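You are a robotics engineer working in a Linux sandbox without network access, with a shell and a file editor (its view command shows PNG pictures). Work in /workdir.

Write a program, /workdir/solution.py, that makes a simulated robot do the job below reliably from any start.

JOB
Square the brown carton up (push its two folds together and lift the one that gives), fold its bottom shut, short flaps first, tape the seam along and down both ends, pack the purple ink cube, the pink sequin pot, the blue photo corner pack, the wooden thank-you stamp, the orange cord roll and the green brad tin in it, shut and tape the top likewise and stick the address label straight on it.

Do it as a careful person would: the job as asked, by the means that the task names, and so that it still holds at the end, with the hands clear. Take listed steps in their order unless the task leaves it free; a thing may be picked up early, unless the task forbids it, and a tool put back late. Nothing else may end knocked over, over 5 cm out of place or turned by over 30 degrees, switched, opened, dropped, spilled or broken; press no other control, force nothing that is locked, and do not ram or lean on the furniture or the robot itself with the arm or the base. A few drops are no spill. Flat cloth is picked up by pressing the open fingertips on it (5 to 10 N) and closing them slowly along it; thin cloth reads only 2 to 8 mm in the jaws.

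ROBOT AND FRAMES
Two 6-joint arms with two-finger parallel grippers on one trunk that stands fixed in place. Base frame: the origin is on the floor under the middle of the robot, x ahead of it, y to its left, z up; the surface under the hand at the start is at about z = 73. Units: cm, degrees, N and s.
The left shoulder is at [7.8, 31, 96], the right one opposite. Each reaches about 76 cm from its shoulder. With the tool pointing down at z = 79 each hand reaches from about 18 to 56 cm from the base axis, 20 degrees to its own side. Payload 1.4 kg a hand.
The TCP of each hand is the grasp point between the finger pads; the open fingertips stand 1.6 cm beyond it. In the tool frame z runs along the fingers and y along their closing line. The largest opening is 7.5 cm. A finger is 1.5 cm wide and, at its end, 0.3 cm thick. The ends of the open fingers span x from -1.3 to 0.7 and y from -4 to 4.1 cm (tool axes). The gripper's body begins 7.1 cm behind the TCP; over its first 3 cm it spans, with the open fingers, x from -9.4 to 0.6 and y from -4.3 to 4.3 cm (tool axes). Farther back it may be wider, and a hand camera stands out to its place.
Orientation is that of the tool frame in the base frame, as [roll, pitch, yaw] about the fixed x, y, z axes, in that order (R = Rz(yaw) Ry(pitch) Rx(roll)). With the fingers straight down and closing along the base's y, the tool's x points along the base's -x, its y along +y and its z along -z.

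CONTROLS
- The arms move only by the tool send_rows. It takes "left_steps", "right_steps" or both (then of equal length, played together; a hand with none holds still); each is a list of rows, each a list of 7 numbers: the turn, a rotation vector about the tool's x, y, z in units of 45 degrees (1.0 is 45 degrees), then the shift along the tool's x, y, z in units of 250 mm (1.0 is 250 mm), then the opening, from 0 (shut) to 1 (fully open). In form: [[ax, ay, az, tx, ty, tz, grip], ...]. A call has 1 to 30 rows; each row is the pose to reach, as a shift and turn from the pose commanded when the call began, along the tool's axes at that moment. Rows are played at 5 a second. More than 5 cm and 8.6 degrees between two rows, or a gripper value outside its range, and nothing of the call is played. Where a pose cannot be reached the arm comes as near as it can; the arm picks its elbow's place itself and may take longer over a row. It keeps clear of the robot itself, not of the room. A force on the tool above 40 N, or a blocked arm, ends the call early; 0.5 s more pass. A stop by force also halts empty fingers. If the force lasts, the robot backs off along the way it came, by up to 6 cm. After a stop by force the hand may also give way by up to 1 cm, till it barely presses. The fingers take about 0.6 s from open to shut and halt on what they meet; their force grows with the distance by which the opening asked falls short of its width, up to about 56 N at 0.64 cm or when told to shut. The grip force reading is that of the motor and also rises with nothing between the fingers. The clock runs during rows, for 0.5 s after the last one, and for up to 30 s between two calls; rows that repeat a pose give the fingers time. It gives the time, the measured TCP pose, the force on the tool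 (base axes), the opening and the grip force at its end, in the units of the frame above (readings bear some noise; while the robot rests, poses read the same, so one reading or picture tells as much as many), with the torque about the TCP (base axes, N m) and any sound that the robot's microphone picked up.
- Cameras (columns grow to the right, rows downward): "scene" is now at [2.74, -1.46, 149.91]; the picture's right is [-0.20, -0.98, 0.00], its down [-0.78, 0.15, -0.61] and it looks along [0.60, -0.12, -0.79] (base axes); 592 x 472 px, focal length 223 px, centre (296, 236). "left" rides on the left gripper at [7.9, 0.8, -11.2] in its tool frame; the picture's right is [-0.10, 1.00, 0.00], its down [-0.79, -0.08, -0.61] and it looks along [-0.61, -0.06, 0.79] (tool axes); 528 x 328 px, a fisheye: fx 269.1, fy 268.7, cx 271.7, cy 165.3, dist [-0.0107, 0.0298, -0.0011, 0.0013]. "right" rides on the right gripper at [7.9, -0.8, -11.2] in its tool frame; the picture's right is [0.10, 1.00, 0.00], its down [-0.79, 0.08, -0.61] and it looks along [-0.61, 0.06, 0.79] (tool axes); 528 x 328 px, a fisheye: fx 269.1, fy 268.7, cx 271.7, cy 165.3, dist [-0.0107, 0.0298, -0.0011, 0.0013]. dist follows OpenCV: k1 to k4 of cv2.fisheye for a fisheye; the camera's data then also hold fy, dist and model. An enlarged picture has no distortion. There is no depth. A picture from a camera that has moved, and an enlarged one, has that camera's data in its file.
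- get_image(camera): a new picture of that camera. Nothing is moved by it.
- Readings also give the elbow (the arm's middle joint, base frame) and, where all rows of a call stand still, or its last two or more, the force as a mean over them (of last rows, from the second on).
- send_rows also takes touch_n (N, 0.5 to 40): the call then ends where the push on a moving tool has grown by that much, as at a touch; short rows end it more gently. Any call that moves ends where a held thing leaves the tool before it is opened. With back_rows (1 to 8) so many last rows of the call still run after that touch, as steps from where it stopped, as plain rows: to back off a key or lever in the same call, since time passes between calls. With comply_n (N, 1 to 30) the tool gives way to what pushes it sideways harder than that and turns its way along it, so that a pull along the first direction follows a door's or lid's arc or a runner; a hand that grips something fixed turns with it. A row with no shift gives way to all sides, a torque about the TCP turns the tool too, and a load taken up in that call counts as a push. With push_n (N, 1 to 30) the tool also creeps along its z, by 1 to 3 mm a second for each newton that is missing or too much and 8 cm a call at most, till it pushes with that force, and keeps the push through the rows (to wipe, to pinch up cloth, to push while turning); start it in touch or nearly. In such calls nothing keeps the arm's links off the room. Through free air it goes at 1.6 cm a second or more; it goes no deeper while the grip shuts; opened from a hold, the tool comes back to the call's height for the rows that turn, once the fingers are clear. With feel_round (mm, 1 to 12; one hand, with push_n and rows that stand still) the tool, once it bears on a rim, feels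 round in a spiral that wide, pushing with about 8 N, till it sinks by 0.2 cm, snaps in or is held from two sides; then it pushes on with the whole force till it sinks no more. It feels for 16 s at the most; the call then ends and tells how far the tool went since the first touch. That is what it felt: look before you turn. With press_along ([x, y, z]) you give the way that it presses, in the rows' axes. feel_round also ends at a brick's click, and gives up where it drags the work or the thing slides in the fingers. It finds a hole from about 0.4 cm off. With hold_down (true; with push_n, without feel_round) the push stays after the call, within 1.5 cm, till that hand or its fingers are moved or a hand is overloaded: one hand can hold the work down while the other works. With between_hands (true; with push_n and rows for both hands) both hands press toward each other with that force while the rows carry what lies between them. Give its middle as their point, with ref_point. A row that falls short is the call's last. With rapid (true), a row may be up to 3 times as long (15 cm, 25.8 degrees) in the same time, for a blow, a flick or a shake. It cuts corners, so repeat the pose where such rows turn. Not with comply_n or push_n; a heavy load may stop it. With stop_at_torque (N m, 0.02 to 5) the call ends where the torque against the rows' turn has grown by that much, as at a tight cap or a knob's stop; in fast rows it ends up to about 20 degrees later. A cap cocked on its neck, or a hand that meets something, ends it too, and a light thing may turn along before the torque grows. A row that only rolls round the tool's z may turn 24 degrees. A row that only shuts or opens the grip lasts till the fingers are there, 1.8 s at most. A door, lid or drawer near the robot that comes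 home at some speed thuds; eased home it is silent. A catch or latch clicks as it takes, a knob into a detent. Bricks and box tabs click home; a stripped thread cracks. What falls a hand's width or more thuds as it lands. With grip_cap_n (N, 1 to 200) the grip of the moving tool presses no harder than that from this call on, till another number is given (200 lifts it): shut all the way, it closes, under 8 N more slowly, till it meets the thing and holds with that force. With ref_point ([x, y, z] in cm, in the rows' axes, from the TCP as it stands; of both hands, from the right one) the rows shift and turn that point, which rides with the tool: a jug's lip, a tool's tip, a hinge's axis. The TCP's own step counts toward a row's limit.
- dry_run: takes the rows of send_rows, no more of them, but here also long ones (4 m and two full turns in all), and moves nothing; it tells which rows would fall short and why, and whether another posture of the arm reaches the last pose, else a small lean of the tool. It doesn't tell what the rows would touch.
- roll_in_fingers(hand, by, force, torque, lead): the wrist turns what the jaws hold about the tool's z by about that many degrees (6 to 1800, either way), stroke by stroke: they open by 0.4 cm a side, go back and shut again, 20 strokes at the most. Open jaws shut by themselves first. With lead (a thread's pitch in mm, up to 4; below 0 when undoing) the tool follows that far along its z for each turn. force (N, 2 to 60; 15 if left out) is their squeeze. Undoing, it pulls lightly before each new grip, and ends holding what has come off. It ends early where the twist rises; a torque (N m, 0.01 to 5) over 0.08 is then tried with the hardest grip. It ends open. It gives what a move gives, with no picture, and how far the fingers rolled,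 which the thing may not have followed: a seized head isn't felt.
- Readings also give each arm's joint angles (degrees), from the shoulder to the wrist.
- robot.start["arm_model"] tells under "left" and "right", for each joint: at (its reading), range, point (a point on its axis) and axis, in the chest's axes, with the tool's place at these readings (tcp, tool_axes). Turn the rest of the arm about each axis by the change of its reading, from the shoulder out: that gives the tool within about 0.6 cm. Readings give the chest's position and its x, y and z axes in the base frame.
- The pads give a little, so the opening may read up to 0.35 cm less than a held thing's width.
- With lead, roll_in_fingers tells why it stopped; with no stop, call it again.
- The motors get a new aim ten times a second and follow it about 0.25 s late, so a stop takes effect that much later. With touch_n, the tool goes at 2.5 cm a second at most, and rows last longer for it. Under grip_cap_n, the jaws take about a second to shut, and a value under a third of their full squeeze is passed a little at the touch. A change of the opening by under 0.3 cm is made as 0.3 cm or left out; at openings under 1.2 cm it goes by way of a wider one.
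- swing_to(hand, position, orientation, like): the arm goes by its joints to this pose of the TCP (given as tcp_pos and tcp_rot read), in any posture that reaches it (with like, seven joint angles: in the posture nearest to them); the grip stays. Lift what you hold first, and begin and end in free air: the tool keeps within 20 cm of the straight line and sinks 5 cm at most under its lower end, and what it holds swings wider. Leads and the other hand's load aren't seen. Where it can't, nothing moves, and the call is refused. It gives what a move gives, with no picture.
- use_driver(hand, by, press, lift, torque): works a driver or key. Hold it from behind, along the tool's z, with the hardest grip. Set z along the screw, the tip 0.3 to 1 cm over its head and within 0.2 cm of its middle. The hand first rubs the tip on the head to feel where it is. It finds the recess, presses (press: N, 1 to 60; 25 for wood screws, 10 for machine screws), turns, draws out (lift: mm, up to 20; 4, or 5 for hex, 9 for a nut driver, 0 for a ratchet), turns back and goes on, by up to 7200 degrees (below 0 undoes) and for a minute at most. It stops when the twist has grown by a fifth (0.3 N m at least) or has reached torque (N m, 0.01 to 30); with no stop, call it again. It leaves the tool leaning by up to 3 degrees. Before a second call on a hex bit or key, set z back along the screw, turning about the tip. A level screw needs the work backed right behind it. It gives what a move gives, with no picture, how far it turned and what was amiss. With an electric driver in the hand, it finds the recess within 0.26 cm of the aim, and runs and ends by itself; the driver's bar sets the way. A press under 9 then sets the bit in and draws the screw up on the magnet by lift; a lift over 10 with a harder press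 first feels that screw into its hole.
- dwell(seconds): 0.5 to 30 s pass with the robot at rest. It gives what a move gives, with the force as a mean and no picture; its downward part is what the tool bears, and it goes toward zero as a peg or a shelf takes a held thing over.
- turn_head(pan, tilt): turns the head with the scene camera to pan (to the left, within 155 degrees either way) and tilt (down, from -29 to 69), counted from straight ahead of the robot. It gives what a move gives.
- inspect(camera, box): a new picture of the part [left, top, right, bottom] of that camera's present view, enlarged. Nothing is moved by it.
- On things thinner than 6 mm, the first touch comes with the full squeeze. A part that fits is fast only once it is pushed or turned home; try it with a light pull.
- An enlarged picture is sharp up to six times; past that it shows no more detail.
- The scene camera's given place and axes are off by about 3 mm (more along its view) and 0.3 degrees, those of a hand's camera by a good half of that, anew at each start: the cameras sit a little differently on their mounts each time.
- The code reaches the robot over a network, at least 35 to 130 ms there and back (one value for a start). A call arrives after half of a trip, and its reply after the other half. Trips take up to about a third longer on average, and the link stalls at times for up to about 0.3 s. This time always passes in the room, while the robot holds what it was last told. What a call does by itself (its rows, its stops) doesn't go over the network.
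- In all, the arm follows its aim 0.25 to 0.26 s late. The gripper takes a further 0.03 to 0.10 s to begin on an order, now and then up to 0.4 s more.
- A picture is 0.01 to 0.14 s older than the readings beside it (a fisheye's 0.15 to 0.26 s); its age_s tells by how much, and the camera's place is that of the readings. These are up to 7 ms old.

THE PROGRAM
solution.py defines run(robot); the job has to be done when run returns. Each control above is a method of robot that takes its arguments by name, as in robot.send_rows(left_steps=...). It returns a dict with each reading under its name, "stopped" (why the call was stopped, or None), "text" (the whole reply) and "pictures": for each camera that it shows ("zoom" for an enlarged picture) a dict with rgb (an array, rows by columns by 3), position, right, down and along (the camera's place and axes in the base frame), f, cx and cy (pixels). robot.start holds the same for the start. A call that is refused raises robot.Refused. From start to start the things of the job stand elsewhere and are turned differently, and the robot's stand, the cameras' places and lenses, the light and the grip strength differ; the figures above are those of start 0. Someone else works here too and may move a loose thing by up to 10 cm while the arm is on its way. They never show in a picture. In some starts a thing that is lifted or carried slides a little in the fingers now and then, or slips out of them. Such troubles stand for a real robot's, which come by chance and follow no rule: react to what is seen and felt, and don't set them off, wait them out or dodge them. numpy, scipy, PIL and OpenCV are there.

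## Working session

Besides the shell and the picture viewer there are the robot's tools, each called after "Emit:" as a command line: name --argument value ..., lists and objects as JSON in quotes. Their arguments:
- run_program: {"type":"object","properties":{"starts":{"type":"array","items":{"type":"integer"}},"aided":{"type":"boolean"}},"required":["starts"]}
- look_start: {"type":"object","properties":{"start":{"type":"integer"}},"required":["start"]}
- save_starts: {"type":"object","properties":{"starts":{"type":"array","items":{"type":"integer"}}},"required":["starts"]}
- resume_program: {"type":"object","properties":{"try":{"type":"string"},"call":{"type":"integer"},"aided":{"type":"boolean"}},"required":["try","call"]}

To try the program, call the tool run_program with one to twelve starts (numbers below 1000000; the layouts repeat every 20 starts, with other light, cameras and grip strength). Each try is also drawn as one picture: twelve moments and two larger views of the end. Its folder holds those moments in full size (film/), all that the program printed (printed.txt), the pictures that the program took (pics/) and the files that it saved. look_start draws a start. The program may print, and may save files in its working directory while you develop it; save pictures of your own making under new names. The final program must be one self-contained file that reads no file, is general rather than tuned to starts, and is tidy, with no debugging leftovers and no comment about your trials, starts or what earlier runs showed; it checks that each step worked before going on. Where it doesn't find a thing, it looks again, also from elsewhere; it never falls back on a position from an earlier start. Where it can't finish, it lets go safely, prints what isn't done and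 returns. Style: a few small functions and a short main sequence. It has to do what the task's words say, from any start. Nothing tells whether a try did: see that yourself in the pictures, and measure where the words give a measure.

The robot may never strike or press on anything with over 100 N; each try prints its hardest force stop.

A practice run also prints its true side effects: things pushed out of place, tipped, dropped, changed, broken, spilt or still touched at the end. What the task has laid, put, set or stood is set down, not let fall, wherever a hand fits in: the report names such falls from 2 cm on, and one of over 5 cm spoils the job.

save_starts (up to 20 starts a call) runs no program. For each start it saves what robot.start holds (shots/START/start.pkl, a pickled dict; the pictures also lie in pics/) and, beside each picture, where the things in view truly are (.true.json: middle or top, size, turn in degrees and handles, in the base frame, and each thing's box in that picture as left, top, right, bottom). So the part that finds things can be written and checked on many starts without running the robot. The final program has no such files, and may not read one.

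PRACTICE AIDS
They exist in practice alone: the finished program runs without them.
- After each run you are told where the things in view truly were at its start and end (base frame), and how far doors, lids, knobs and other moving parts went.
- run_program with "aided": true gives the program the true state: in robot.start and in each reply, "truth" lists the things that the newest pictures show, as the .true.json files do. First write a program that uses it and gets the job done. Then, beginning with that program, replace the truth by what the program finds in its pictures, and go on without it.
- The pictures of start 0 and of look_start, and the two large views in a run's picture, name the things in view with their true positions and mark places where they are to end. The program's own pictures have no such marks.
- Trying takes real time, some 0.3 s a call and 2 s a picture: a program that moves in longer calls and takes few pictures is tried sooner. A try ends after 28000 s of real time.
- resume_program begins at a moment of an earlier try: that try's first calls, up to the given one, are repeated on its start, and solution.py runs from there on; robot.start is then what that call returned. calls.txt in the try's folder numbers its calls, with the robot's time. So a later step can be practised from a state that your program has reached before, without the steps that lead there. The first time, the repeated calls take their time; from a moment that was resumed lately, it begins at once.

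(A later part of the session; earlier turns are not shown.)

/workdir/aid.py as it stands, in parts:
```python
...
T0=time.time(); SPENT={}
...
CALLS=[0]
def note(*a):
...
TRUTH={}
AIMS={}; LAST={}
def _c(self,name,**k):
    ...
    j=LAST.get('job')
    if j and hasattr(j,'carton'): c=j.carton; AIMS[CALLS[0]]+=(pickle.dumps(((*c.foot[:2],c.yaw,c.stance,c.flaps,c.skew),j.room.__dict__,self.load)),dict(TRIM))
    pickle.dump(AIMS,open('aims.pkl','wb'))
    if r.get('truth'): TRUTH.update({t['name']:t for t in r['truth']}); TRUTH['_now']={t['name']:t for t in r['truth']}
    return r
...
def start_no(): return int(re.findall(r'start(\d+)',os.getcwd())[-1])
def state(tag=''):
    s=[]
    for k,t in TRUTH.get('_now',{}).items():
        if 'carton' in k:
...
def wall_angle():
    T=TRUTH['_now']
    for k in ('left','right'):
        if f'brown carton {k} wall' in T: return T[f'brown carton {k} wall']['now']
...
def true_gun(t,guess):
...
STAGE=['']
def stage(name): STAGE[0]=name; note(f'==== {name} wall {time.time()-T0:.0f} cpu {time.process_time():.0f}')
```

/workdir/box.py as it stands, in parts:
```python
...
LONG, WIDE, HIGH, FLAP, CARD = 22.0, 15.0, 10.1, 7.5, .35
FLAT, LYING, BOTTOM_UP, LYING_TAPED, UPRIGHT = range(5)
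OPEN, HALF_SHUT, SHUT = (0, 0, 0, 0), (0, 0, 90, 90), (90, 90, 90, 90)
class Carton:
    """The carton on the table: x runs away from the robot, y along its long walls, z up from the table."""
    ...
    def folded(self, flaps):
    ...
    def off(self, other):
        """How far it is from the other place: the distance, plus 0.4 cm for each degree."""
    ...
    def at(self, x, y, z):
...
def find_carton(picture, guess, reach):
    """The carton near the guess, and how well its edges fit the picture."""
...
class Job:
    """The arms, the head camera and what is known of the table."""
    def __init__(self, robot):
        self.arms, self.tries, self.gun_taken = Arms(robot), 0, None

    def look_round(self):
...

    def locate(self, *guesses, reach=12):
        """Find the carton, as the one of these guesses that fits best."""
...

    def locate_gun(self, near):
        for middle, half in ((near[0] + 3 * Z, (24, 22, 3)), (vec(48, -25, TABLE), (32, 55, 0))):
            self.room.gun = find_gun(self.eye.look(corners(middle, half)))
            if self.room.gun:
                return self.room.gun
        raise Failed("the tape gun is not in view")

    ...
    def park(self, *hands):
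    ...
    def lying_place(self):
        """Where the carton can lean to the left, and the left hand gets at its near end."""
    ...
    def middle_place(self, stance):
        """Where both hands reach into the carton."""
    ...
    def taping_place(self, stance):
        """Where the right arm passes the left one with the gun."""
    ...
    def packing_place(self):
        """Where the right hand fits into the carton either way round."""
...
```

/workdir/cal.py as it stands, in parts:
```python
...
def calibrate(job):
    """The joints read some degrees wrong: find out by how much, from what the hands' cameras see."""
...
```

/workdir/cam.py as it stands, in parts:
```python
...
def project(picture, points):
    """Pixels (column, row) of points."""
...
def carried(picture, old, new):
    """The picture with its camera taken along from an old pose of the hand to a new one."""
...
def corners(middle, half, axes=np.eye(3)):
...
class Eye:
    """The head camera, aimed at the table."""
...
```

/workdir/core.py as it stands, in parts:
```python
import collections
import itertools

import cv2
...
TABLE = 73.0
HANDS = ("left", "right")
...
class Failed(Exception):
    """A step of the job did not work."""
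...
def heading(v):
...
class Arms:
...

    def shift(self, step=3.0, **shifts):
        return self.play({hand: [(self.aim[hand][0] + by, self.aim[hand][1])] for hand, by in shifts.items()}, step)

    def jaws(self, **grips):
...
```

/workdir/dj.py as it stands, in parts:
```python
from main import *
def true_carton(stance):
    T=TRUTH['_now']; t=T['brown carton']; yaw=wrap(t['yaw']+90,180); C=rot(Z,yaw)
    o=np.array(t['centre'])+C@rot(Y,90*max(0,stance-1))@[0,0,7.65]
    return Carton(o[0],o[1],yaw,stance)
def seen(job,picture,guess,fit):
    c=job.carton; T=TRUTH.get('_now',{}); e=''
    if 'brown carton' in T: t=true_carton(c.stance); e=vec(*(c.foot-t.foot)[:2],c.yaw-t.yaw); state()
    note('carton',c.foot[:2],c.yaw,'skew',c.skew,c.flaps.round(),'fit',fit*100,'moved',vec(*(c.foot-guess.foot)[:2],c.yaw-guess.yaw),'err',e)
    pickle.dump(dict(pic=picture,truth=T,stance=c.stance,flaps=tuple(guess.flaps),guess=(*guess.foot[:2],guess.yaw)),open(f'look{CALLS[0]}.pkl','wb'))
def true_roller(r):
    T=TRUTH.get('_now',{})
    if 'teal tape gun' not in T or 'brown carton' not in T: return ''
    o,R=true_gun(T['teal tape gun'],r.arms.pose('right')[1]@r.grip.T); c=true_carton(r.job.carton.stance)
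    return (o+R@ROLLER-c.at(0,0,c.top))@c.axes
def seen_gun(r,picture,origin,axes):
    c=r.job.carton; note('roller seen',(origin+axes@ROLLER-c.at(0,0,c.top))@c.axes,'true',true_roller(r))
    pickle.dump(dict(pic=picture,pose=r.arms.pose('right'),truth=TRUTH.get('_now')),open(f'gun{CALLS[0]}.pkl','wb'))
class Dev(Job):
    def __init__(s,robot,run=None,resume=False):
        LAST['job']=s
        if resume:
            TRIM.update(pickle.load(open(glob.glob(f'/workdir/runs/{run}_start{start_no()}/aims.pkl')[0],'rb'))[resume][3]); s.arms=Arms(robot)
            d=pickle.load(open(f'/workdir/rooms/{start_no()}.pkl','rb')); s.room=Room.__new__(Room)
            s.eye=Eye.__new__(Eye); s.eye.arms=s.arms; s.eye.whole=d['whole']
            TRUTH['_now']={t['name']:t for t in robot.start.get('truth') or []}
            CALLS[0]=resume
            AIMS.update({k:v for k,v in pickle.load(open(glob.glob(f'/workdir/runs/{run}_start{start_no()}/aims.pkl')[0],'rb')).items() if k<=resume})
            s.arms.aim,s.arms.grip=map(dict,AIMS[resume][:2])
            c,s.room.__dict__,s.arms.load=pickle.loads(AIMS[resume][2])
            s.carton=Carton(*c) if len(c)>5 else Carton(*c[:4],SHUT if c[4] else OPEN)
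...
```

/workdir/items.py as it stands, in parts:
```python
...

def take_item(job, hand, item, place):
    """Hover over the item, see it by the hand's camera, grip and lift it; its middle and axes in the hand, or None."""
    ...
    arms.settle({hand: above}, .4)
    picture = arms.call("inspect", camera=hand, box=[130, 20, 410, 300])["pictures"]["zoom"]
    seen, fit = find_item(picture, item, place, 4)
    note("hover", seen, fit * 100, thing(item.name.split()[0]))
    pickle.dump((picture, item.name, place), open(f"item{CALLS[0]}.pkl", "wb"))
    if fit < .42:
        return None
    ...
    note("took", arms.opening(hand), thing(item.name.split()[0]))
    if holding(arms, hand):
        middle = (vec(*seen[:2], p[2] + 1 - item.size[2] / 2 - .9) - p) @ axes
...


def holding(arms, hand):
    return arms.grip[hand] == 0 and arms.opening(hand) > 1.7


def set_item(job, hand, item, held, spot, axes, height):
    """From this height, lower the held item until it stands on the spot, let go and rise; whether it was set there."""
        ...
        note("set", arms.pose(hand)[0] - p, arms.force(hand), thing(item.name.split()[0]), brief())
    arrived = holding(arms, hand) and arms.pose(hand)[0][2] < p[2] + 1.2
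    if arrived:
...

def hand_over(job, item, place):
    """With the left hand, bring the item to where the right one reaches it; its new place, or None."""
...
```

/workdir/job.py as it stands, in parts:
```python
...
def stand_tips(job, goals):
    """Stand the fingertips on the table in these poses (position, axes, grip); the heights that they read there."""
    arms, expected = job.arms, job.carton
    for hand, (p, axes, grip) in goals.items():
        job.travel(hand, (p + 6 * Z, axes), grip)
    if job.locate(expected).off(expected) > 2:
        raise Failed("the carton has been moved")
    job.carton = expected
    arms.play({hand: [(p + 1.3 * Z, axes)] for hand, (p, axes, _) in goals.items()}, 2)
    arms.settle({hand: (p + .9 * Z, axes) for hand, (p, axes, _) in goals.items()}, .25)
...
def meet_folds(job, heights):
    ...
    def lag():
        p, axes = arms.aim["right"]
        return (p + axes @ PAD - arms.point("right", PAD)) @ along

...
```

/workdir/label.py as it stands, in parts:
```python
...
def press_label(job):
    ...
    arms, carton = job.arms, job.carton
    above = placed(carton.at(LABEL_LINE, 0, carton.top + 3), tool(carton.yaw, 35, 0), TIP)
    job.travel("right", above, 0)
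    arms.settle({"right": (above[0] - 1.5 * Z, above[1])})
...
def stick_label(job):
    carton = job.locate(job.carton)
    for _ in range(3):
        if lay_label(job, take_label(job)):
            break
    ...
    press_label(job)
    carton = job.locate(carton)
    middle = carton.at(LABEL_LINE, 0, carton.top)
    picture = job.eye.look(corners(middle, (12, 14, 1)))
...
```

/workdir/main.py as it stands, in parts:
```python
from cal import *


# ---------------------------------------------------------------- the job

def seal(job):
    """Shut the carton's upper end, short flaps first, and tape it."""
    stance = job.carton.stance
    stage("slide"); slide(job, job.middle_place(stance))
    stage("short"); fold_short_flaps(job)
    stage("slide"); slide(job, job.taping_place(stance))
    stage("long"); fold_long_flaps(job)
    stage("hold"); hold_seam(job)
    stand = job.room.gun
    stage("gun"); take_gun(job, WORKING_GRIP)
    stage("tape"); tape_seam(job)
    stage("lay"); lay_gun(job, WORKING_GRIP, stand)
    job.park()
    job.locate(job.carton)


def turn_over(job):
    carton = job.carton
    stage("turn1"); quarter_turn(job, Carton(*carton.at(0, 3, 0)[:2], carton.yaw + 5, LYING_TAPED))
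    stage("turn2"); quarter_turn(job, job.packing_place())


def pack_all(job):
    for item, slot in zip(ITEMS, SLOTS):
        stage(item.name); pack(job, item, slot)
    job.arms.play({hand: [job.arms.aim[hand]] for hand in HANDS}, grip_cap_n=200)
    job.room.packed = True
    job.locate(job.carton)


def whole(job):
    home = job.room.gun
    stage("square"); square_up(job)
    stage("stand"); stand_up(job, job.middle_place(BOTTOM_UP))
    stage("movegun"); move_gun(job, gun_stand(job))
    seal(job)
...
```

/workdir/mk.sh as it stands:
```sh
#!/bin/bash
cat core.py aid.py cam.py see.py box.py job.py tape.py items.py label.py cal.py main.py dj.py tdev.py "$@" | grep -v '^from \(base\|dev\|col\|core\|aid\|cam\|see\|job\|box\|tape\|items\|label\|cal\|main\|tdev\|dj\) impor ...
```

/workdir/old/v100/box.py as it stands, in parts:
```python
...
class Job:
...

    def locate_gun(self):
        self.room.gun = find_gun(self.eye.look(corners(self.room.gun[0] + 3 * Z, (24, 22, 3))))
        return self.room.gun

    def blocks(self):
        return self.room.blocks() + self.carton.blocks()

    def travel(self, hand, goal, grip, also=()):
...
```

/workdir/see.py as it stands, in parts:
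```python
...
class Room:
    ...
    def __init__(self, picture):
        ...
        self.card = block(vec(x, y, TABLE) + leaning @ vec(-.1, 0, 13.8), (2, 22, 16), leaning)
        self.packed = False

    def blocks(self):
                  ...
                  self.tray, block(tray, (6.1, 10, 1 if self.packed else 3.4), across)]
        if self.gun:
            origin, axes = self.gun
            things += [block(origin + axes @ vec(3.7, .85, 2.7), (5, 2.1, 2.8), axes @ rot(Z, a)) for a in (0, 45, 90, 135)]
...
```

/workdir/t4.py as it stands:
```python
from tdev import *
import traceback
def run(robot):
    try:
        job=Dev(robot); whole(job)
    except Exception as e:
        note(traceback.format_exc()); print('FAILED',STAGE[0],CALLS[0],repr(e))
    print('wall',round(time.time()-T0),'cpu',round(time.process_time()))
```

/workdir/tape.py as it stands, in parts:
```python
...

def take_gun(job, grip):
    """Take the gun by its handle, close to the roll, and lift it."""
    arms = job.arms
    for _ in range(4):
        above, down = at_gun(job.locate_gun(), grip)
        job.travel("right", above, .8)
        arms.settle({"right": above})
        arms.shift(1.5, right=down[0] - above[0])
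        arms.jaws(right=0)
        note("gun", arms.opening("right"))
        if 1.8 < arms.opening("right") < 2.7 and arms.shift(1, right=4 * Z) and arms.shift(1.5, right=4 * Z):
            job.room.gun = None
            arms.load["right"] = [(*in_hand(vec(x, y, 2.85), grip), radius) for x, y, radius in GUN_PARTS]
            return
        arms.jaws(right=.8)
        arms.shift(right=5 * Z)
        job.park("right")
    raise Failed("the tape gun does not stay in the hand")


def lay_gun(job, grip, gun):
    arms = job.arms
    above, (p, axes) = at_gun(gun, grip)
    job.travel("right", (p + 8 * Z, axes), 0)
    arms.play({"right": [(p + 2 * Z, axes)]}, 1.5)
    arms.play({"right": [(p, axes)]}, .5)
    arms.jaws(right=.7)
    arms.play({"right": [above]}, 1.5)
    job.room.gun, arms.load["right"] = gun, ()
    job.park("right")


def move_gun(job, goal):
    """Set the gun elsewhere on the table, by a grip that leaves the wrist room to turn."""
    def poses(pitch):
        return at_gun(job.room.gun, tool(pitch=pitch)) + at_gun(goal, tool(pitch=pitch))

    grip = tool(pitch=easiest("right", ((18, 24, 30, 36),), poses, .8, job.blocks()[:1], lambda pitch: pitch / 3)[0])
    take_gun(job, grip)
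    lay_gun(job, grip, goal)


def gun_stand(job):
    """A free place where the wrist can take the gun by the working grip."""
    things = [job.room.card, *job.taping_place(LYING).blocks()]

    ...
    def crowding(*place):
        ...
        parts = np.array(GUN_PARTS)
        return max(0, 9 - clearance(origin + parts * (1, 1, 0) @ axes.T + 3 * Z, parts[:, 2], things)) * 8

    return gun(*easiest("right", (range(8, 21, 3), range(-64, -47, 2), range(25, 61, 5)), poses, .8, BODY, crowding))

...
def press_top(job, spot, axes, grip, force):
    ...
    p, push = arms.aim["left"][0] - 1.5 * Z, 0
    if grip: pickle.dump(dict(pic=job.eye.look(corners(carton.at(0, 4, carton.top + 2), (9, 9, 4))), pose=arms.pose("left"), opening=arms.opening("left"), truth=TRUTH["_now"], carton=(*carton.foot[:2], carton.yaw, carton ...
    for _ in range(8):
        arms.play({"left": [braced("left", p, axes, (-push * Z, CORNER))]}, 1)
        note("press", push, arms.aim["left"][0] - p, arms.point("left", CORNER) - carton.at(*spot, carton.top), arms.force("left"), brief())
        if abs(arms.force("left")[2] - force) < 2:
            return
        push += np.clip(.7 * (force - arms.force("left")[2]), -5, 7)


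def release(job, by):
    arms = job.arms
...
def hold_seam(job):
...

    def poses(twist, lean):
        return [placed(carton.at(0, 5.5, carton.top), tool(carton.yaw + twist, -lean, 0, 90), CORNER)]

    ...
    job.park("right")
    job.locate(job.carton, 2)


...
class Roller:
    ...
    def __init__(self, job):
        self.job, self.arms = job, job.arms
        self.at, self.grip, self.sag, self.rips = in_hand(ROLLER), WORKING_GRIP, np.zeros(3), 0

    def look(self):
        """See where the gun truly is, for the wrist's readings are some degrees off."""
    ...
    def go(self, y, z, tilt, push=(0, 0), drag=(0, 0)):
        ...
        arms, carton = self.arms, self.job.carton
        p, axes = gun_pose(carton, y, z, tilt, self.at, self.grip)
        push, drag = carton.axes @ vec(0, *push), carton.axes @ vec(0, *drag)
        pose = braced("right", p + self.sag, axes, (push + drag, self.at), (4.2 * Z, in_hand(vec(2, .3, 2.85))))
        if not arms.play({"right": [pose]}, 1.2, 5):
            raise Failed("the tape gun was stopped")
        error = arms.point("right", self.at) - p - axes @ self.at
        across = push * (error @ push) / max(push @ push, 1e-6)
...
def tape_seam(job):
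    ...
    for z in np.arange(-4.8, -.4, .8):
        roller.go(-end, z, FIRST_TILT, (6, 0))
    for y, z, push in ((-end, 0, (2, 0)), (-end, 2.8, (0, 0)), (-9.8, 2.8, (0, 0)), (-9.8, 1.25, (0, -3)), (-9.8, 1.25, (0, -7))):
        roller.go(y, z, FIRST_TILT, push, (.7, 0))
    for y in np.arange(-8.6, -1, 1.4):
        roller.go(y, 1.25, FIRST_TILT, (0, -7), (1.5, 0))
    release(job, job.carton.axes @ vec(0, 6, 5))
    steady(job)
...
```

```bash
cd /workdir; cat > ed.py <<'E'
def sub(f,a,b,n=1):
    s=open(f).read(); assert s.count(a)>=1,(f,a); open(f,'w').write(s.replace(a,b) if n==0 else s.replace(a,b,n))
def between(f,a,b,new):
    s=open(f).read(); i=s.index(a); j=s.index(b,i) if b else len(s); open(f,'w').write(s[:i]+new+s[j:])
E
python3 - <<'E'
from ed import *
sub('job.py','''    arms, expected = job.arms, job.carton
    for hand, (p, axes, grip) in goals.items():
        job.travel(hand, (p + 6 * Z, axes), grip)
    if job.locate(expected).off(expected) > 2:
        raise Failed("the carton has been moved")
    job.carton = expected
''','''    arms = job.arms
    for hand, (p, axes, grip) in goals.items():
        job.travel(hand, (p + 6 * Z, axes), grip)
    job.confirm()
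''')
between('box.py','    def locate(self, *guesses','    def locate_gun(','''    def see_carton(self, guesses, reach):
        """The carton, as the one of these guesses that fits a new picture best, or None."""
        places = [corners(middle, half + (reach / 2 + 2, reach / 2 + 2, 1), axes) for guess in guesses for middle, half, axes, _ in guess.blocks()]
        picture = self.eye.look(np.concatenate(places))
        found = [find_carton(picture, guess, reach) for guess in guesses]
        carton, fit = max(found, key=lambda each: each[1])
        seen(carton, picture, guesses, [f for _, f in found])
        return carton if fit > .6 else None

    def locate(self, *guesses, reach=12):
        carton = self.see_carton(guesses, reach) or self.see_carton(guesses, 22)
        if not carton:
            raise Failed("the carton is not in view")
        self.carton = carton

    def confirm(self):
        """See that the carton has stayed where it was while the hands came."""
        carton = self.see_carton([self.carton], 12)
        if carton and carton.off(self.carton) > 3.5:
            raise Failed("the carton has been moved")

''')
between('tape.py','def take_gun(job, grip):','def gun_stand(','''def take_gun(job, grip):
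    """Take the gun by its handle, close to the roll, and lift it."""
    arms = job.arms
    for _ in range(4):
        above, down = at_gun(job.locate_gun(), grip)
        job.travel("right", above, .8)
        arms.settle({"right": above})
        if arms.shift(1.5, right=down[0] - above[0], touch_n=15):
            arms.jaws(right=0)
        note("gun", arms.opening("right"), arms.force("right"), thing("tape gun"), job.room.gun[0], heading(job.room.gun[1] @ X))
        if arms.holds("right") and arms.opening("right") < 2.7 and arms.shift(1, right=4 * Z) and arms.shift(1.5, right=4 * Z):
            job.gun_grip, job.room.gun_there = grip, False
            arms.load["right"] = [(*in_hand(vec(x, y, 2.85), grip), radius) for x, y, radius in GUN_PARTS]
            return
        arms.jaws(right=.8)
        arms.shift(right=5 * Z)
        job.park("right")
    raise Failed("the tape gun does not come into the hand")


def lay_gun(job):
    """Put the gun down at its place, if it is still in the hand, and see where it lies."""
    arms = job.arms
    above, (p, axes) = at_gun(job.room.gun, job.gun_grip)
    job.travel("right", (p + 8 * Z, axes), 0)
    if arms.holds("right"):
        arms.play({"right": [(p + 2.5 * Z, axes)]}, 1.5)
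        arms.play({"right": [(p, axes)]}, .5, touch_n=15)
        arms.jaws(right=.7)
        arms.play({"right": [above]}, 1.5)
    job.room.gun_there, arms.load["right"] = True, ()
    job.park("right")
    job.locate_gun()


def move_gun(job, goal):
    """Set the gun elsewhere on the table, by a grip that leaves the wrist room to turn."""
    def poses(pitch):
        return at_gun(job.room.gun, tool(pitch=pitch)) + at_gun(goal, tool(pitch=pitch))

    for _ in range(4):
        if np.linalg.norm(job.room.gun[0] - goal[0]) < 2.5 and turn_between(job.room.gun[1], goal[1]) < 10:
            return
        take_gun(job, tool(pitch=easiest("right", ((18, 24, 30, 36),), poses, .8, job.blocks()[:1], lambda pitch: pitch / 3)[0]))
        job.room.gun = goal
        lay_gun(job)
    raise Failed("the tape gun does not get to its place")


''')
sub('core.py','''    def shift(self, step=3.0, **shifts):
        return self.play({hand: [(self.aim[hand][0] + by, self.aim[hand][1])] for hand, by in shifts.items()}, step)
''','''    def shift(self, step=3.0, **given):
        shifts = {hand: given.pop(hand) for hand in HANDS if hand in given}
        return self.play({hand: [(self.aim[hand][0] + by, self.aim[hand][1])] for hand, by in shifts.items()}, step, **given)
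''')
sub('box.py','''    def locate_gun(self, near):
        for middle, half in ((near[0] + 3 * Z, (24, 22, 3)), (vec(48, -25, TABLE), (32, 55, 0))):
            self.room.gun = find_gun(self.eye.look(corners(middle, half)))
            if self.room.gun:
                return self.room.gun
''','''    def locate_gun(self):
        for middle, half in ((self.room.gun[0] + 3 * Z, (24, 22, 3)), (vec(48, -25, TABLE), (32, 55, 0))):
            gun = find_gun(self.eye.look(corners(middle, half)))
            if gun:
                self.room.gun = gun
                return gun
''')
sub('box.py','self.arms, self.tries, self.gun_taken = Arms(robot), 0, None','self.arms, self.tries = Arms(robot), 0')
sub('see.py','        self.packed = False\n','        self.packed, self.gun_there = False, True\n')
sub('see.py','        if self.gun:\n','        if self.gun_there:\n')
sub('tape.py','things = [job.room.card, *job.taping_place(LYING).blocks()]','things = [job.room.card, *job.taping_place(LYING).blocks(), *job.carton.blocks()]')
sub('tape.py','range(-64, -47, 2)','range(-68, -47, 2)')
sub('tape.py','''        return max(0, 9 - clearance(origin + parts * (1, 1, 0) @ axes.T + 3 * Z, parts[:, 2], things)) * 8
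''','''        return max(0, 9 - clearance(origin + parts * (1, 1, 0) @ axes.T + 3 * Z, parts[:, 2], things)) * 8 + abs(place[1] + 64)
''')
between('tape.py','    if grip: pickle.dump','    for _ in range(8):','')
sub('tape.py','''        if abs(arms.force("left")[2] - force) < 2:
            return
        push += np.clip(.7 * (force - arms.force("left")[2]), -5, 7)
''','''        if abs(arms.force("left")[2] - force) < 2:
            break
        push += np.clip(.7 * (force - arms.force("left")[2]), -5, 7)
    if abs(arms.point("left", CORNER)[2] - TABLE - carton.top) > 1.3:
        raise Failed("the long flaps do not lie flat")
''')
between('tape.py','    def poses(twist, lean):\n        return [placed(carton.at(0, 5.5','    p, axes = arms.aim["right"]\n    arms.play({"right": [(p + carton.axes @ vec(-1, -3, 4)','''    def poses(y, twist, lean):
        return [placed(carton.at(0, y, carton.top + z), tool(carton.yaw + twist, -lean, 0, 90), CORNER) for z in (0, 3)]

    blocks = job.blocks() + arm_blocks("right", [arms.pose("right")], spare=2)
    best = easiest("left", ((5.5, 7), (0, 10, 20, 30), range(34, 63, 4)), poses, .35, blocks, lambda y, twist, lean: y * 3 + twist / 3 + lean / 4)
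    press_top(job, (0, best[0]), poses(*best)[0][1], .35, 22)
''')
sub('tape.py','    job.locate(job.carton, 2)\n','    job.carton = job.see_carton([carton], 2) or carton\n')
sub('tape.py','''        self.at, self.grip, self.sag, self.rips = in_hand(ROLLER), WORKING_GRIP, np.zeros(3), 0
''','''        self.at, self.grip, self.sag, self.rips = in_hand(ROLLER), WORKING_GRIP, np.zeros(3), 0
        self.aside = (0, .7, -.7)[job.tries % 3] * job.carton.axes @ X
''')
sub('tape.py','''        p, axes = gun_pose(carton, y, z, tilt, self.at, self.grip)
        push, drag = carton.axes @ vec(0, *push), carton.axes @ vec(0, *drag)
''','''        p, axes = gun_pose(carton, y, z, tilt, self.at, self.grip)
        p, push, drag = p + self.aside, carton.axes @ vec(0, *push), carton.axes @ vec(0, *drag)
''')
sub('tape.py','''        if not arms.play({"right": [pose]}, 1.2, 5):
            raise Failed("the tape gun was stopped")
''','''        if not arms.play({"right": [pose]}, 1.2, 5) or not arms.holds("right"):
            raise Failed("the tape gun was stopped or lost")
''')
sub('tape.py','''        roller.go(-end, z, FIRST_TILT, (6, 0))
''','''        roller.go(-end, z, FIRST_TILT, (6, 0))
    job.first_end += roller.rips
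    if job.first_end < 2:
        roller.go(-15, z, FIRST_TILT)
        raise Failed("the tape does not take on the carton's end")
''')
open('tape.py','a').write('''

def seam_is_taped(job):
    """Whether tape shows all along the seam and down the end that faces the head."""
    carton = job.carton
    picture = job.eye.look(corners(carton.at(0, 0, carton.top), (12, 14, 5), carton.axes))
    line = [(y, 0) for y in np.arange(-10, 10.1)] + [(LONG / 2 + CARD, z) for z in (-1.3, -2.2, -3.1)]
    warmth = sample(shades(picture)[1], project(picture, np.array([[carton.at(x, y, carton.top + z) for x in (0, -5, 5)] for y, z in line])))
    note("tape seen", (warmth[:, 0] - warmth[:, 1:].mean(1)) * 10)
    return (warmth[:, 0] - warmth[:, 1:].mean(1) > .25).all()
''')
# items
sub('items.py','''    picture = arms.call("inspect", camera=hand, box=[130, 20, 410, 300])["pictures"]["zoom"]
    seen, fit = find_item(picture, item, place, 4)
''','''    picture = hand_view(arms, hand, [130, 20, 410, 300])
    seen, fit = find_item(picture, item, place, 4)
''')
sub('items.py','def take_item(','''def hand_view(arms, hand, box):
    picture = arms.call("inspect", camera=hand, box=box)["pictures"]["zoom"]
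    return carried(picture, arms.read_pose(hand), arms.pose(hand))


def take_item(''')
sub('items.py','''def holding(arms, hand):
    return arms.grip[hand] == 0 and arms.opening(hand) > 1.7


''','')
sub('items.py','holding(arms, hand)','arms.holds(hand)',0)
sub('items.py','''def set_item(job, hand, item, held, spot, axes, height):''','''def set_item(job, hand, item, held, spot, axes, height, slack=1.2):''')
sub('items.py','< p[2] + 1.2','< p[2] + slack')
between('items.py','def hand_over(job, item, place):',None,'''def put_aside(job, hand, item, held):
    """Set the held item where the right hand takes it easily; that place."""
    goal = relay_place(job, item)

    def poses(yaw):
        return [(vec(*goal[:2], TABLE + z), rot(Z, yaw) @ held[1].T) for z in (2, 7)]

    yaws = range(-180, 180, 15) if item.round else (goal[2], goal[2] + 180)
    axes = poses(*easiest(hand, (yaws,), poses, .75, job.blocks()))[0][1]
    set_item(job, hand, item, held, vec(*goal[:2], TABLE), axes, 5, 4)
    return goal


def put_in(job, item, held, slot):
    """Set the held item on the carton's floor, near the far wall or the near one, or else in the middle; whether it is there."""
    for (x, y), slack in ((slot, 1.2), ((1, .5), 4)):
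        axes = job.carton.axes @ rot(Y, -20 if x > 2 else -4 - 6 * (x > 0)) @ rot(X, y * 3.6) @ tool(roll=90 * np.sign(y))
        if set_item(job, "right", item, held, job.carton.at(x, y, .8), axes, 20, slack):
            return True
        if not job.arms.holds("right"):
            return lies_inside(job, item)
    put_aside(job, "right", item, held)
    return False


def lies_inside(job, item):
    """Whether the right hand's camera sees the item on the carton's floor."""
    carton = job.carton
    job.travel("right", (carton.at(1, -4, 22), carton.axes @ rot(X, -20) @ tool(roll=-90)), 1)
    (x, y, _), fit = find_item(hand_view(job.arms, "right", [60, 0, 480, 328]), item, carton.foot, 10)
    note("inside", x, y, fit * 100, thing(item.name.split()[0]))
    return fit > .42 and (np.abs((vec(x, y, 0) - carton.foot) @ carton.axes)[:2] < (WIDE / 2, LONG / 2)).all()


def pack(job, item, slot):
    """Bring the item into the carton, by way of the left hand if the right one does not reach it."""
    place = job.room.tray[0]
    for _ in range(8):
        place = locate_item(job, item, place)
        if place is None:
            break
        hand = "left" if best_grasp(job, "right", item, place)[1] > 20 else "right"
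        if hand == "right":
            job.locate(job.carton)
        held = take_item(job, hand, item, place)
        if held and hand == "left":
            place = put_aside(job, hand, item, held)
        elif held and put_in(job, item, held, slot):
            return
        job.park(hand)
    if not lies_inside(job, item):
        raise Failed(f"the {item.name} is not packed")


SLOTS = (3.2, 6.3), (-1.5, -6.3), (-1.5, 3.8), (3.2, -3.8), (3.2, 1.2), (-1.5, -1.2)
''')
sub('items.py','''    pickle.dump((picture, item.name, place), open(f"item{CALLS[0]}.pkl", "wb"))
''','''    keep("item", picture, item.name, place)
''')
# label
sub('label.py','''    above = placed(carton.at(LABEL_LINE, 0, carton.top + 3), tool(carton.yaw, 35, 0), TIP)
''','''
    def poses(lean, pitch):
        return [placed(carton.at(LABEL_LINE, y, carton.top + 3), tool(carton.yaw, lean, pitch), TIP) for y in (0, -4.4, 4.4)]

    above = poses(*easiest("right", ((35, 25), (0, 8, 16, 24)), poses, 0, job.blocks(), lambda lean, pitch: pitch / 3 - lean))[0]
''')
sub('label.py','''    carton = job.locate(job.carton)
    for _ in range(3):''','''    job.locate(job.carton)
    for _ in range(3):''')
sub('label.py','''    carton = job.locate(carton)
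''','''    job.locate(job.carton)
    carton = job.carton
''')
open('main.py','w').write('''from cal import *


# ---------------------------------------------------------------- the job

def let_go(job):
    """Ease the hands off what they touch, put the gun down and park them."""
    arms = job.arms
    for hand in HANDS:
        p, axes = arms.pose(hand)
        grip = arms.grip[hand] if arms.load[hand] else max(arms.grip[hand], .3)
        if np.linalg.norm(p - forward(hand, PARK[hand])[0]) > 3:
            arms.play({hand: [(p, axes, grip)] * 3 + [(p - 2 * axes @ Z + 2 * Z, axes), (p - 3 * axes @ Z + 5 * Z, axes)]}, 1.5)
    job.park("left")
    if not job.room.gun_there:
        lay_gun(job)
    job.park("right")


def attempt(job, step, *arguments):
    """Do a step and park the hands; whether it went through."""
    stage(step.__name__)
    try:
        step(job, *arguments)
        job.park()
        return True
    except Failed as failure:
        print(f"A setback in {step.__name__}: {failure}")
        note("SETBACK", failure)
        let_go(job)
        return False


def change(job, step, goal, *others, within=np.inf):
    """Repeat a step until the carton is seen to be as its goal."""
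    job.tries = 0
    while job.carton.progress < goal.progress or job.carton.off(goal) > within + 1.5 * job.tries:
        if job.tries == 5:
            raise Failed(f"{step.__name__} does not work")
        before = job.carton
        attempt(job, step, goal)
        job.locate(goal, before, *others)
        job.tries += 1


def prepare(job):
    job.look_round()
    stage("calibrate")
    calibrate(job)
    stage("move_gun")
    move_gun(job, gun_stand(job))
    job.locate(job.carton)


def set_up(job):
    change(job, square_up, job.lying_place())
    change(job, stand_up, job.middle_place(BOTTOM_UP))


def fold_and_tape(job):
    fold_long_flaps(job)
    stage("hold")
    hold_seam(job)
    stage("gun")
    take_gun(job, WORKING_GRIP)
    stage("tape")
    tape_seam(job)
    lay_gun(job)


def seal(job):
    """Shut the carton's upper end, short flaps first, and tape it."""
    stance, job.first_end = job.carton.stance, 0
    change(job, slide, job.middle_place(stance), within=6)
    change(job, fold_short_flaps, job.carton.folded(HALF_SHUT))
    change(job, slide, job.taping_place(stance), within=3)
    for job.tries in range(4):
        done = attempt(job, fold_and_tape)
        job.locate(job.carton.folded(SHUT), job.carton.folded(HALF_SHUT))
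        if done and seam_is_taped(job):
            return
    raise Failed("the seam is not taped")


def turn_over(job):
    lying = Carton(*job.carton.at(0, 3, 0)[:2], job.carton.yaw + 5, LYING_TAPED)
    change(job, quarter_turn, lying, Carton(*lying.foot[:2], lying.yaw, UPRIGHT))
    change(job, quarter_turn, job.packing_place())
    change(job, slide, job.packing_place(), within=6)


def pack_all(job):
    for item, slot in zip(ITEMS, SLOTS):
        if not any(attempt(job, pack, item, slot) for _ in range(2)):
            raise Failed(f"the {item.name} is not packed")
    job.arms.play({hand: [job.arms.aim[hand]] for hand in HANDS}, grip_cap_n=200)
    job.room.packed = True
    job.locate(job.carton)


def tidy_up(job):
    move_gun(job, job.gun_home)


STEPS = (("find the things", prepare), ("square the carton up", set_up), ("shut and tape the bottom", seal), ("turn the carton over", turn_over),
         ("pack the items", pack_all), ("shut and tape the top", seal), ("stick the label on", stick_label), ("put the tape gun back", tidy_up))


def run(robot):
    job = Job(robot)
    watch(job)
    for i, (_, step) in enumerate(STEPS):
        try:
            stage(step.__name__)
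            step(job)
        except Failed as failure:
            print(f"Stopped, because {failure}. Not done:", "; ".join(name for name, _ in STEPS[i:]))
            with contextlib.suppress(Failed, AttributeError):
                let_go(job)
                tidy_up(job)
            return
    print("The carton is packed, taped and labelled.")
''')
sub('core.py','import collections\n','import collections\nimport contextlib\n')
open('dj.py','w').write('''from main import *
def true_carton(stance):
    T=TRUTH['_now']; t=T['brown carton']; yaw=wrap(t['yaw']+90,180); C=rot(Z,yaw)
    o=np.array(t['centre'])+(C@rot(Y,90*max(0,stance-1))@[0,0,7.65] if stance else 0)
    return Carton(o[0],o[1],yaw,stance)
def keep(name,*a): pickle.dump((*a,TRUTH.get('_now')),open(f'{name}{CALLS[0]}.pkl','wb'))
def seen(c,picture,guesses,fits):
    T=TRUTH.get('_now',{}); e=''; guess=guesses[int(np.argmax(fits))]
    if 'brown carton' in T: t=true_carton(c.stance); e=vec(*(c.foot-t.foot)[:2],c.yaw-t.yaw); state()
    note('carton',c.progress,c.foot[:2],c.yaw,'skew',float(c.skew),'fit',(np.array(fits)*100).round(),'moved',vec(*(c.foot-guess.foot)[:2],c.yaw-guess.yaw),'err',e)
    pickle.dump(dict(pic=picture,truth=T,stance=c.stance,flaps=tuple(guess.flaps),guess=(*guess.foot[:2],guess.yaw)),open(f'look{CALLS[0]}.pkl','wb'))
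def true_roller(r):
    T=TRUTH.get('_now',{})
    if 'teal tape gun' not in T or 'brown carton' not in T: return ''
    o,R=true_gun(T['teal tape gun'],r.arms.pose('right')[1]@r.grip.T); c=true_carton(r.job.carton.stance)
    return (o+R@ROLLER-c.at(0,0,c.top))@c.axes
def seen_gun(r,picture,origin,axes):
    c=r.job.carton; note('roller seen',(origin+axes@ROLLER-c.at(0,0,c.top))@c.axes,'true',true_roller(r))
    pickle.dump(dict(pic=picture,pose=r.arms.pose('right'),truth=TRUTH.get('_now')),open(f'gun{CALLS[0]}.pkl','wb'))
def watch(job): LAST['job']=job
def resumed(robot,run,call):
    """a Job as it was at that call of that run"""
    d=glob.glob(f'/workdir/runs/{run}_start{start_no()}')[0]; A=pickle.load(open(d+'/aims.pkl','rb'))
    aim,grip,blob,trim=A[call]; TRIM.update(trim); job=Job(robot); watch(job); CALLS[0]=call; AIMS.update({k:v for k,v in A.items() if k<=call})
    TRUTH['_now']={t['name']:t for t in robot.start.get('truth') or []}
    c,room,job.arms.load,rest=pickle.loads(blob); job.__dict__.update(rest); job.arms.aim,job.arms.grip=dict(aim),dict(grip)
    job.room=Room.__new__(Room); job.room.__dict__=room; job.carton=Carton(*c)
    job.eye=Eye.__new__(Eye); job.eye.arms=job.arms; job.eye.whole=pickle.load(open(d+'/whole.pkl','rb')); pickle.dump(job.eye.whole,open('whole.pkl','wb'))
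    return job
''')
sub('aid.py',"""c.flaps,c.skew),j.room.__dict__,self.load)),dict(TRIM))""","""c.flaps,c.skew),j.room.__dict__,self.load,{k:v for k,v in j.__dict__.items() if k not in('arms','eye','room','carton')})),dict(TRIM))
    if j and hasattr(j,'carton') and not os.path.exists('whole.pkl'): pickle.dump(j.eye.whole,open('whole.pkl','wb'))""")
sub('aid.py',"""    pickle.dump(AIMS,open('aims.pkl','wb'))
""","""    if name!='send_rows' or CALLS[0]%5==0: pickle.dump(AIMS,open('aims.pkl','wb'))
    snd=[l for l in r.get('text','').splitlines() if l.startswith('heard') and 'rip' not in l]
    if snd: note('SOUND',*snd)
""")
sub('aid.py',"    T=TRUTH['_now']\n    for k in ('left'","    T=TRUTH.get('_now',{})\n    for k in ('left'")
sub('tdev.py',"TRUTH['_now']","TRUTH.get('_now',{})",0)
open('t4.py','w').write('''from tdev import *
import traceback
_run=run
def run(robot):
    try: _run(robot)
    except Exception as e:
        note(traceback.format_exc()); print('CRASH',STAGE[0],CALLS[0],repr(e))
    pickle.dump(AIMS,open('aims.pkl','wb'))
    print('calls',CALLS[0],'wall',round(time.time()-T0),'cpu',round(time.process_time()))
''')
E
./mk.sh t4.py; grep -n "job.look\b\|\.shut\|room.flat" *.py | grep -v "^solution\|^k[0-9]\|^off\|^[cghlpsv][0-9a-z]*[0-9].py\|^t[0-9]"
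```

```text
(no output)
```

```bash
cd /workdir; sed -i "s/find_label=lambda p,g,s:J.room.label,/find_label=lambda p,g,s,f=find_label:J.room.label if hasattr(J,'room') else f(p,g,s),/" off.py; time python3 off.py -c 0 17 2>&1 | cut -c1-200
```

```text
multiprocessing.pool.RemoteTraceback: 
"""
Traceback (most recent call last):
  File "/workdir/off.py", line 83, in one
    try: (lab if f is stick_label else f)(J)
         ~~~~~~~~~~~~~~~~~~~~~~~~~~~~~~~~^^^
  File "<string>", line 1837, in pack_all
  File "<string>", line 1837, in <genexpr>
  File "<string>", line 1767, in attempt
  File "<string>", line 1517, in pack
  File "/workdir/off.py", line 61, in locate_item
    t=[t for t in job.truth if item.name.split()[0] in t['name'] and 'size' in t][0]; yaw=t['yaw']+90*(t['size'][0]>t['size'][1]+.3)
                                                       ~^^^^^^^^
TypeError: string indices must be integers, not 'str'
"""

The above exception was the direct cause of the following exception:

Traceback (most recent call last):
  File "/workdir/off.py", line 89, in <module>
    for o in p.imap(one,[int(a) for a in sys.argv[1:] if a.isdigit()] or range(20)): print(o,flush=True)
             ~~~~~~^^^^^^^^^^^^^^^^^^^^^^^^^^^^^^^^^^^^^^^^^^^^^^^^^^^^^^^^^^^^^^^^
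TypeError: string indices must be integers, not 'str'
real	0m11.653s
user	0m21.013s
sys	0m0.624s
```

```bash
cd /workdir; sed -i "s/for t in job.truth if item/for t in job.truth.values() if item/" off.py; time python3 off.py -c > /tmp/off.txt 2>&1; wc /tmp/off.txt; cut -c1-170 /tmp/off.txt | head -150
```

```text
 174 1473 9992 /tmp/off.txt
== layout 0 edge 37.05 flat [ 55.81 -20.14] 5 fit 0.85
   9slide/slide: easiest l (40.0, 6.0) m3 g12.0
   18pack/best_grasp: easiest r (-90.0, -10.0) m-40 g1.2
   19pack/best_grasp: easiest r (-90.0, -10.0) m-44 g1.4
   20pack/best_grasp: easiest r (-180.0, -10.0) m-84 g1.4
   22pack/best_grasp: easiest r (120.0, 20.0) m-3 g2.0
   23pack/best_grasp: easiest r (-30.0, -10.0) m-28 g1.0
   3move_gun/take_gun r room 0.3 [ 51. -65.  76.] 15
   5square_up/make_room l margin -39.0 [ 55. -16.  80.] [ 47.  84.  14.  50. 116.  48.]
   5square_up/stand_tips l margin -39.0 [ 55. -16.  80.] [ 47.  84.  14.  50. 116.  48.]
   12gun/take_gun r room -0.8 [ 41. -68.  76.] 15
   13tape/tape_seam hands -2.2 [47. -5. 87.] [ 35.  -0. 105.]
   30gun/take_gun r room -0.8 [ 41. -68.  76.] 15
   31tape/tape_seam arms 2.3 [46. -5. 81.] [34.  2. 97.]
   31tape/tape_seam hands 0.0 [46. -5. 81.] [36. -3. 96.]
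   31tape/release arms 2.3 [46. -5. 81.] [ 34.   2. 106.]
   33tidy_up/take_gun r room 0.3 [ 41. -68.  76.] 15
== layout 1 edge 25.8 flat [ 40.96 -13.45] -15 fit 0.57
   16quarter_turn/quarter_turn: easiest l (45.0, -12.0) m25 g0.7
   18pack/best_grasp: easiest r (-180.0, -10.0) m-69 g0.9
   19pack/best_grasp: easiest r (120.0, -10.0) m-19 g1.6
   21pack/best_grasp: easiest r (-90.0, -10.0) m-102 g1.0
   22pack/best_grasp: easiest r (-180.0, -10.0) m-35 g1.7
   12gun/take_gun r room -0.8 [ 30. -68.  76.] 15
   13tape/tape_seam hands -0.7 [44. -7. 88.] [ 32.  -5. 109.]
   13tape/tape_seam arms 4.3 [44. -7. 88.] [ 29.  -1. 104.]
   30gun/take_gun r room -0.8 [ 30. -68.  76.] 15
   31tape/tape_seam hands -0.6 [42. -5. 81.] [ 34.  -8. 102.]
   31tape/tape_seam arms 3.8 [42. -5. 81.] [ 29.  -0. 103.]
   31tape/release arms 4.3 [42. -5. 81.] [ 27.   1. 106.]
== layout 2 edge 36.8 flat [ 54.08 -15.2 ] -8 fit 0.86
   9slide/slide: easiest l (40.0, 6.0) m4 g11.9
   18pack/best_grasp: easiest r (0.0, 20.0) m-12 g1.4
   19pack/best_grasp: easiest r (135.0, -10.0) m-45 g1.4
   20pack/best_grasp: easiest r (-90.0, -10.0) m-112 g0.9
   22pack/best_grasp: easiest r (-165.0, -10.0) m-23 g1.7
   23pack/best_grasp: easiest r (150.0, -10.0) m-76 g0.7
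   3move_gun/take_gun r room 0.3 [ 53. -63.  76.] 15
   5square_up/make_room l margin -19.4 [ 54. -11.  80.] [ 41.  82.  14.  55. 100.  32.]
   5square_up/stand_tips l margin -19.4 [ 54. -11.  80.] [ 41.  82.  14.  55. 100.  32.]
   12gun/take_gun r room -0.8 [ 41. -68.  76.] 15
   13tape/tape_seam hands -2.1 [47. -5. 87.] [ 35.  -0. 105.]
   30gun/take_gun r room -0.8 [ 41. -68.  76.] 15
   31tape/tape_seam arms 2.3 [46. -5. 81.] [33.  2. 97.]
   31tape/tape_seam hands 0.0 [46. -5. 81.] [35. -3. 96.]
   31tape/release arms 2.3 [46. -5. 81.] [ 33.   2. 106.]
   33tidy_up/take_gun r room 0.3 [ 41. -68.  76.] 15
== layout 3 edge 26.05 flat [ 39.88 -26.74] 15 fit 0.80
   16quarter_turn/quarter_turn: easiest l (45.0, -12.0) m25 g0.7
   20pack/best_grasp: easiest r (-90.0, -10.0) m-19 g1.1
   20pack/put_aside: easiest l (45.0,) m24 g-3.5
   12gun/take_gun r room -0.8 [ 36. -72.  76.] 15
   13tape/tape_seam hands -0.7 [44. -7. 88.] [ 32.  -5. 109.]
   13tape/tape_seam arms 4.3 [44. -7. 88.] [ 29.  -1. 104.]
   30gun/take_gun r room -0.8 [ 36. -72.  76.] 15
   31tape/tape_seam hands -0.6 [42. -5. 81.] [ 34.  -8. 102.]
   31tape/tape_seam arms 3.8 [42. -5. 81.] [ 29.  -0. 103.]
   31tape/release arms 4.3 [42. -5. 81.] [ 27.   1. 106.]
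== layout 4 edge 30.55 flat [ 48.51 -13.77] 0 fit 0.74
   16quarter_turn/quarter_turn: easiest l (45.0, -12.0) m25 g0.7
   18pack/best_grasp: easiest r (-180.0, -10.0) m-34 g1.2
   21pack/best_grasp: easiest r (-90.0, -10.0) m-60 g1.2
   21pack/put_aside: easiest l (0.0,) m27 g-2.8
   22pack/best_grasp: easiest r (-45.0, 20.0) m-18 g2.0
   5square_up/make_room l margin -35.3 [ 49. -10.  80.] [40. 81. 14. 72. 90. 41.]
   5square_up/stand_tips l margin -35.3 [ 49. -10.  80.] [40. 81. 14. 72. 90. 41.]
   12gun/take_gun r room -0.8 [ 35. -68.  76.] 15
   13tape/tape_seam hands -0.7 [44. -7. 88.] [ 32.  -5. 109.]
   13tape/tape_seam arms 4.3 [44. -7. 88.] [ 29.  -1. 104.]
   30gun/take_gun r room -0.8 [ 35. -68.  76.] 15
   31tape/tape_seam hands -0.6 [42. -5. 81.] [ 34.  -8. 102.]
   31tape/tape_seam arms 3.8 [42. -5. 81.] [ 29.  -0. 103.]
   31tape/release arms 4.3 [42. -5. 81.] [ 27.   1. 106.]
== layout 5 edge 26.55 flat [ 50.95 -17.14] 2 fit 0.66
   16quarter_turn/quarter_turn: easiest l (45.0, -12.0) m25 g0.7
   18pack/best_grasp: easiest r (0.0, 20.0) m-27 g1.3
   21pack/best_grasp: easiest r (-90.0, -10.0) m-52 g1.2
   21pack/put_aside: easiest l (180.0,) m36 g-0.6
   22pack/best_grasp: easiest r (-90.0, -10.0) m-7 g1.8
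   5square_up/make_room l margin -10.5 [ 50. -13.  80.] [ 46.  82.  14.  58. 107.  46.]
   5square_up/stand_tips l margin -10.5 [ 50. -13.  80.] [ 46.  82.  14.  58. 107.  46.]
   12gun/take_gun r room -0.8 [ 31. -68.  76.] 15
   13tape/tape_seam hands -0.7 [44. -7. 88.] [ 32.  -5. 109.]
   13tape/tape_seam arms 4.3 [44. -7. 88.] [ 29.  -1. 104.]
   30gun/take_gun r room -0.8 [ 31. -68.  76.] 15
   31tape/tape_seam hands -0.6 [42. -5. 81.] [ 34.  -8. 102.]
   31tape/tape_seam arms 3.8 [42. -5. 81.] [ 29.  -0. 103.]
   31tape/release arms 4.3 [42. -5. 81.] [ 27.   1. 106.]
== layout 6 edge 19.8 flat [ 35.37 -14.34] 12 fit 0.84
   16quarter_turn/quarter_turn: easiest l (45.0, -12.0) m25 g0.7
   18pack/best_grasp: easiest r (0.0, 20.0) m-20 g1.3
   21pack/best_grasp: easiest r (-90.0, -10.0) m-29 g1.3
   12gun/take_gun r room -0.8 [ 24. -68.  76.] 15
   13tape/tape_seam hands -0.7 [44. -7. 88.] [ 32.  -5. 109.]
   13tape/tape_seam arms 4.3 [44. -7. 88.] [ 29.  -1. 104.]
   30gun/take_gun r room -0.8 [ 24. -68.  76.] 15
   31tape/tape_seam hands -0.6 [42. -5. 81.] [ 34.  -8. 102.]
   31tape/tape_seam arms 3.8 [42. -5. 81.] [ 29.  -0. 103.]
   31tape/release arms 4.3 [42. -5. 81.] [ 27.   1. 106.]
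== layout 7 edge 26.8 flat [ 49.37 -19.85] -20 fit 0.85
   16quarter_turn/quarter_turn: easiest l (45.0, -12.0) m25 g0.7
   19pack/best_grasp: easiest r (-90.0, -10.0) m-14 g1.6
   20pack/best_grasp: easiest r (-90.0, -10.0) m-54 g1.2
   20pack/put_aside: easiest l (0.0,) m35 g-0.6
   23pack/best_grasp: easiest r (-75.0, -10.0) m-27 g1.4
   12gun/take_gun r room -0.8 [ 31. -68.  76.] 15
   13tape/tape_seam hands -0.7 [44. -7. 88.] [ 32.  -5. 109.]
   13tape/tape_seam arms 4.3 [44. -7. 88.] [ 29.  -1. 104.]
   30gun/take_gun r room -0.8 [ 31. -68.  76.] 15
   31tape/tape_seam hands -0.6 [42. -5. 81.] [ 34.  -8. 102.]
   31tape/tape_seam arms 3.8 [42. -5. 81.] [ 29.  -0. 103.]
   31tape/release arms 4.3 [42. -5. 81.] [ 27.   1. 106.]
== layout 8 edge 30.55 flat [ 50.46 -11.46] 0 fit 0.76
   16quarter_turn/quarter_turn: easiest l (45.0, -12.0) m25 g0.7
   18pack/best_grasp: easiest r (-180.0, -10.0) m-43 g1.1
   19pack/best_grasp: easiest r (150.0, 20.0) m-5 g1.8
   21pack/best_grasp: easiest r (-90.0, -10.0) m-96 g1.0
   22pack/best_grasp: easiest r (165.0, -10.0) m-34 g1.7
   23pack/best_grasp: easiest r (135.0, 20.0) m3 g1.2
   5square_up/make_room l margin -0.7 [50. -7. 80.] [39. 74. 27. 58. 97. 40.]
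   5square_up/stand_tips l margin -0.7 [50. -7. 80.] [39. 74. 27. 58. 97. 40.]
   12gun/take_gun r room -0.8 [ 35. -68.  76.] 15
   13tape/tape_seam hands -0.7 [44. -7. 88.] [ 32.  -5. 109.]
   13tape/tape_seam arms 4.3 [44. -7. 88.] [ 29.  -1. 104.]
   30gun/take_gun r room -0.8 [ 35. -68.  76.] 15
   31tape/tape_seam hands -0.6 [42. -5. 81.] [ 34.  -8. 102.]
   31tape/tape_seam arms 3.8 [42. -5. 81.] [ 29.  -0. 103.]
   31tape/release arms 4.3 [42. -5. 81.] [ 27.   1. 106.]
== layout 9 edge 32.3 flat [ 55.6  -14.62] -22 fit 0.83
   5square_up/make_room: easiest l (0.0, 0.0, 40.0) m19 g-1.1
   16quarter_turn/quarter_turn: easiest l (45.0, -12.0) m26 g0.7
   18pack/best_grasp: easiest r (-180.0, -10.0) m-46 g1.2
   21pack/best_grasp: easiest r (-90.0, -10.0) m-52 g1.2
   21pack/put_aside: easiest l (0.0,) m28 g-1.0
   22pack/best_grasp: easiest r (105.0, -10.0) m-8 g1.8
   5square_up/stand_tips l room -0.5 [60. -3. 76.] 7
   5square_up/touch_down l room -1.1 [60. -3. 75.] 7
   5square_up/make_room l room -1.1 [60. -3. 75.] 7
   5square_up/make_room l margin -3.8 [ 57. -11.  80.] [ 41.  81.  18.  42. 102.  15.]
   5square_up/stand_tips l margin -3.8 [ 57. -11.  80.] [ 41.  81.  18.  42. 102.  15.]
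   12gun/take_gun r room -0.8 [ 36. -68.  76.] 15
   13tape/tape_seam hands 0.8 [43. -5. 87.] [ 33.  -5. 109.]
   30gun/take_gun r room -0.8 [ 36. -68.  76.] 15
   31tape/tape_seam arms 2.5 [43. -5. 82.] [29.  2. 97.]
   31tape/tape_seam hands 0.2 [43. -5. 82.] [31. -3. 96.]
   31tape/release arms 2.5 [43. -5. 82.] [ 29.   1. 106.]
multiprocessing.pool.RemoteTraceback: 
"""
Traceback (most recent call last):
real	1m57.948s
user	3m46.465s
sys	0m2.233s
```

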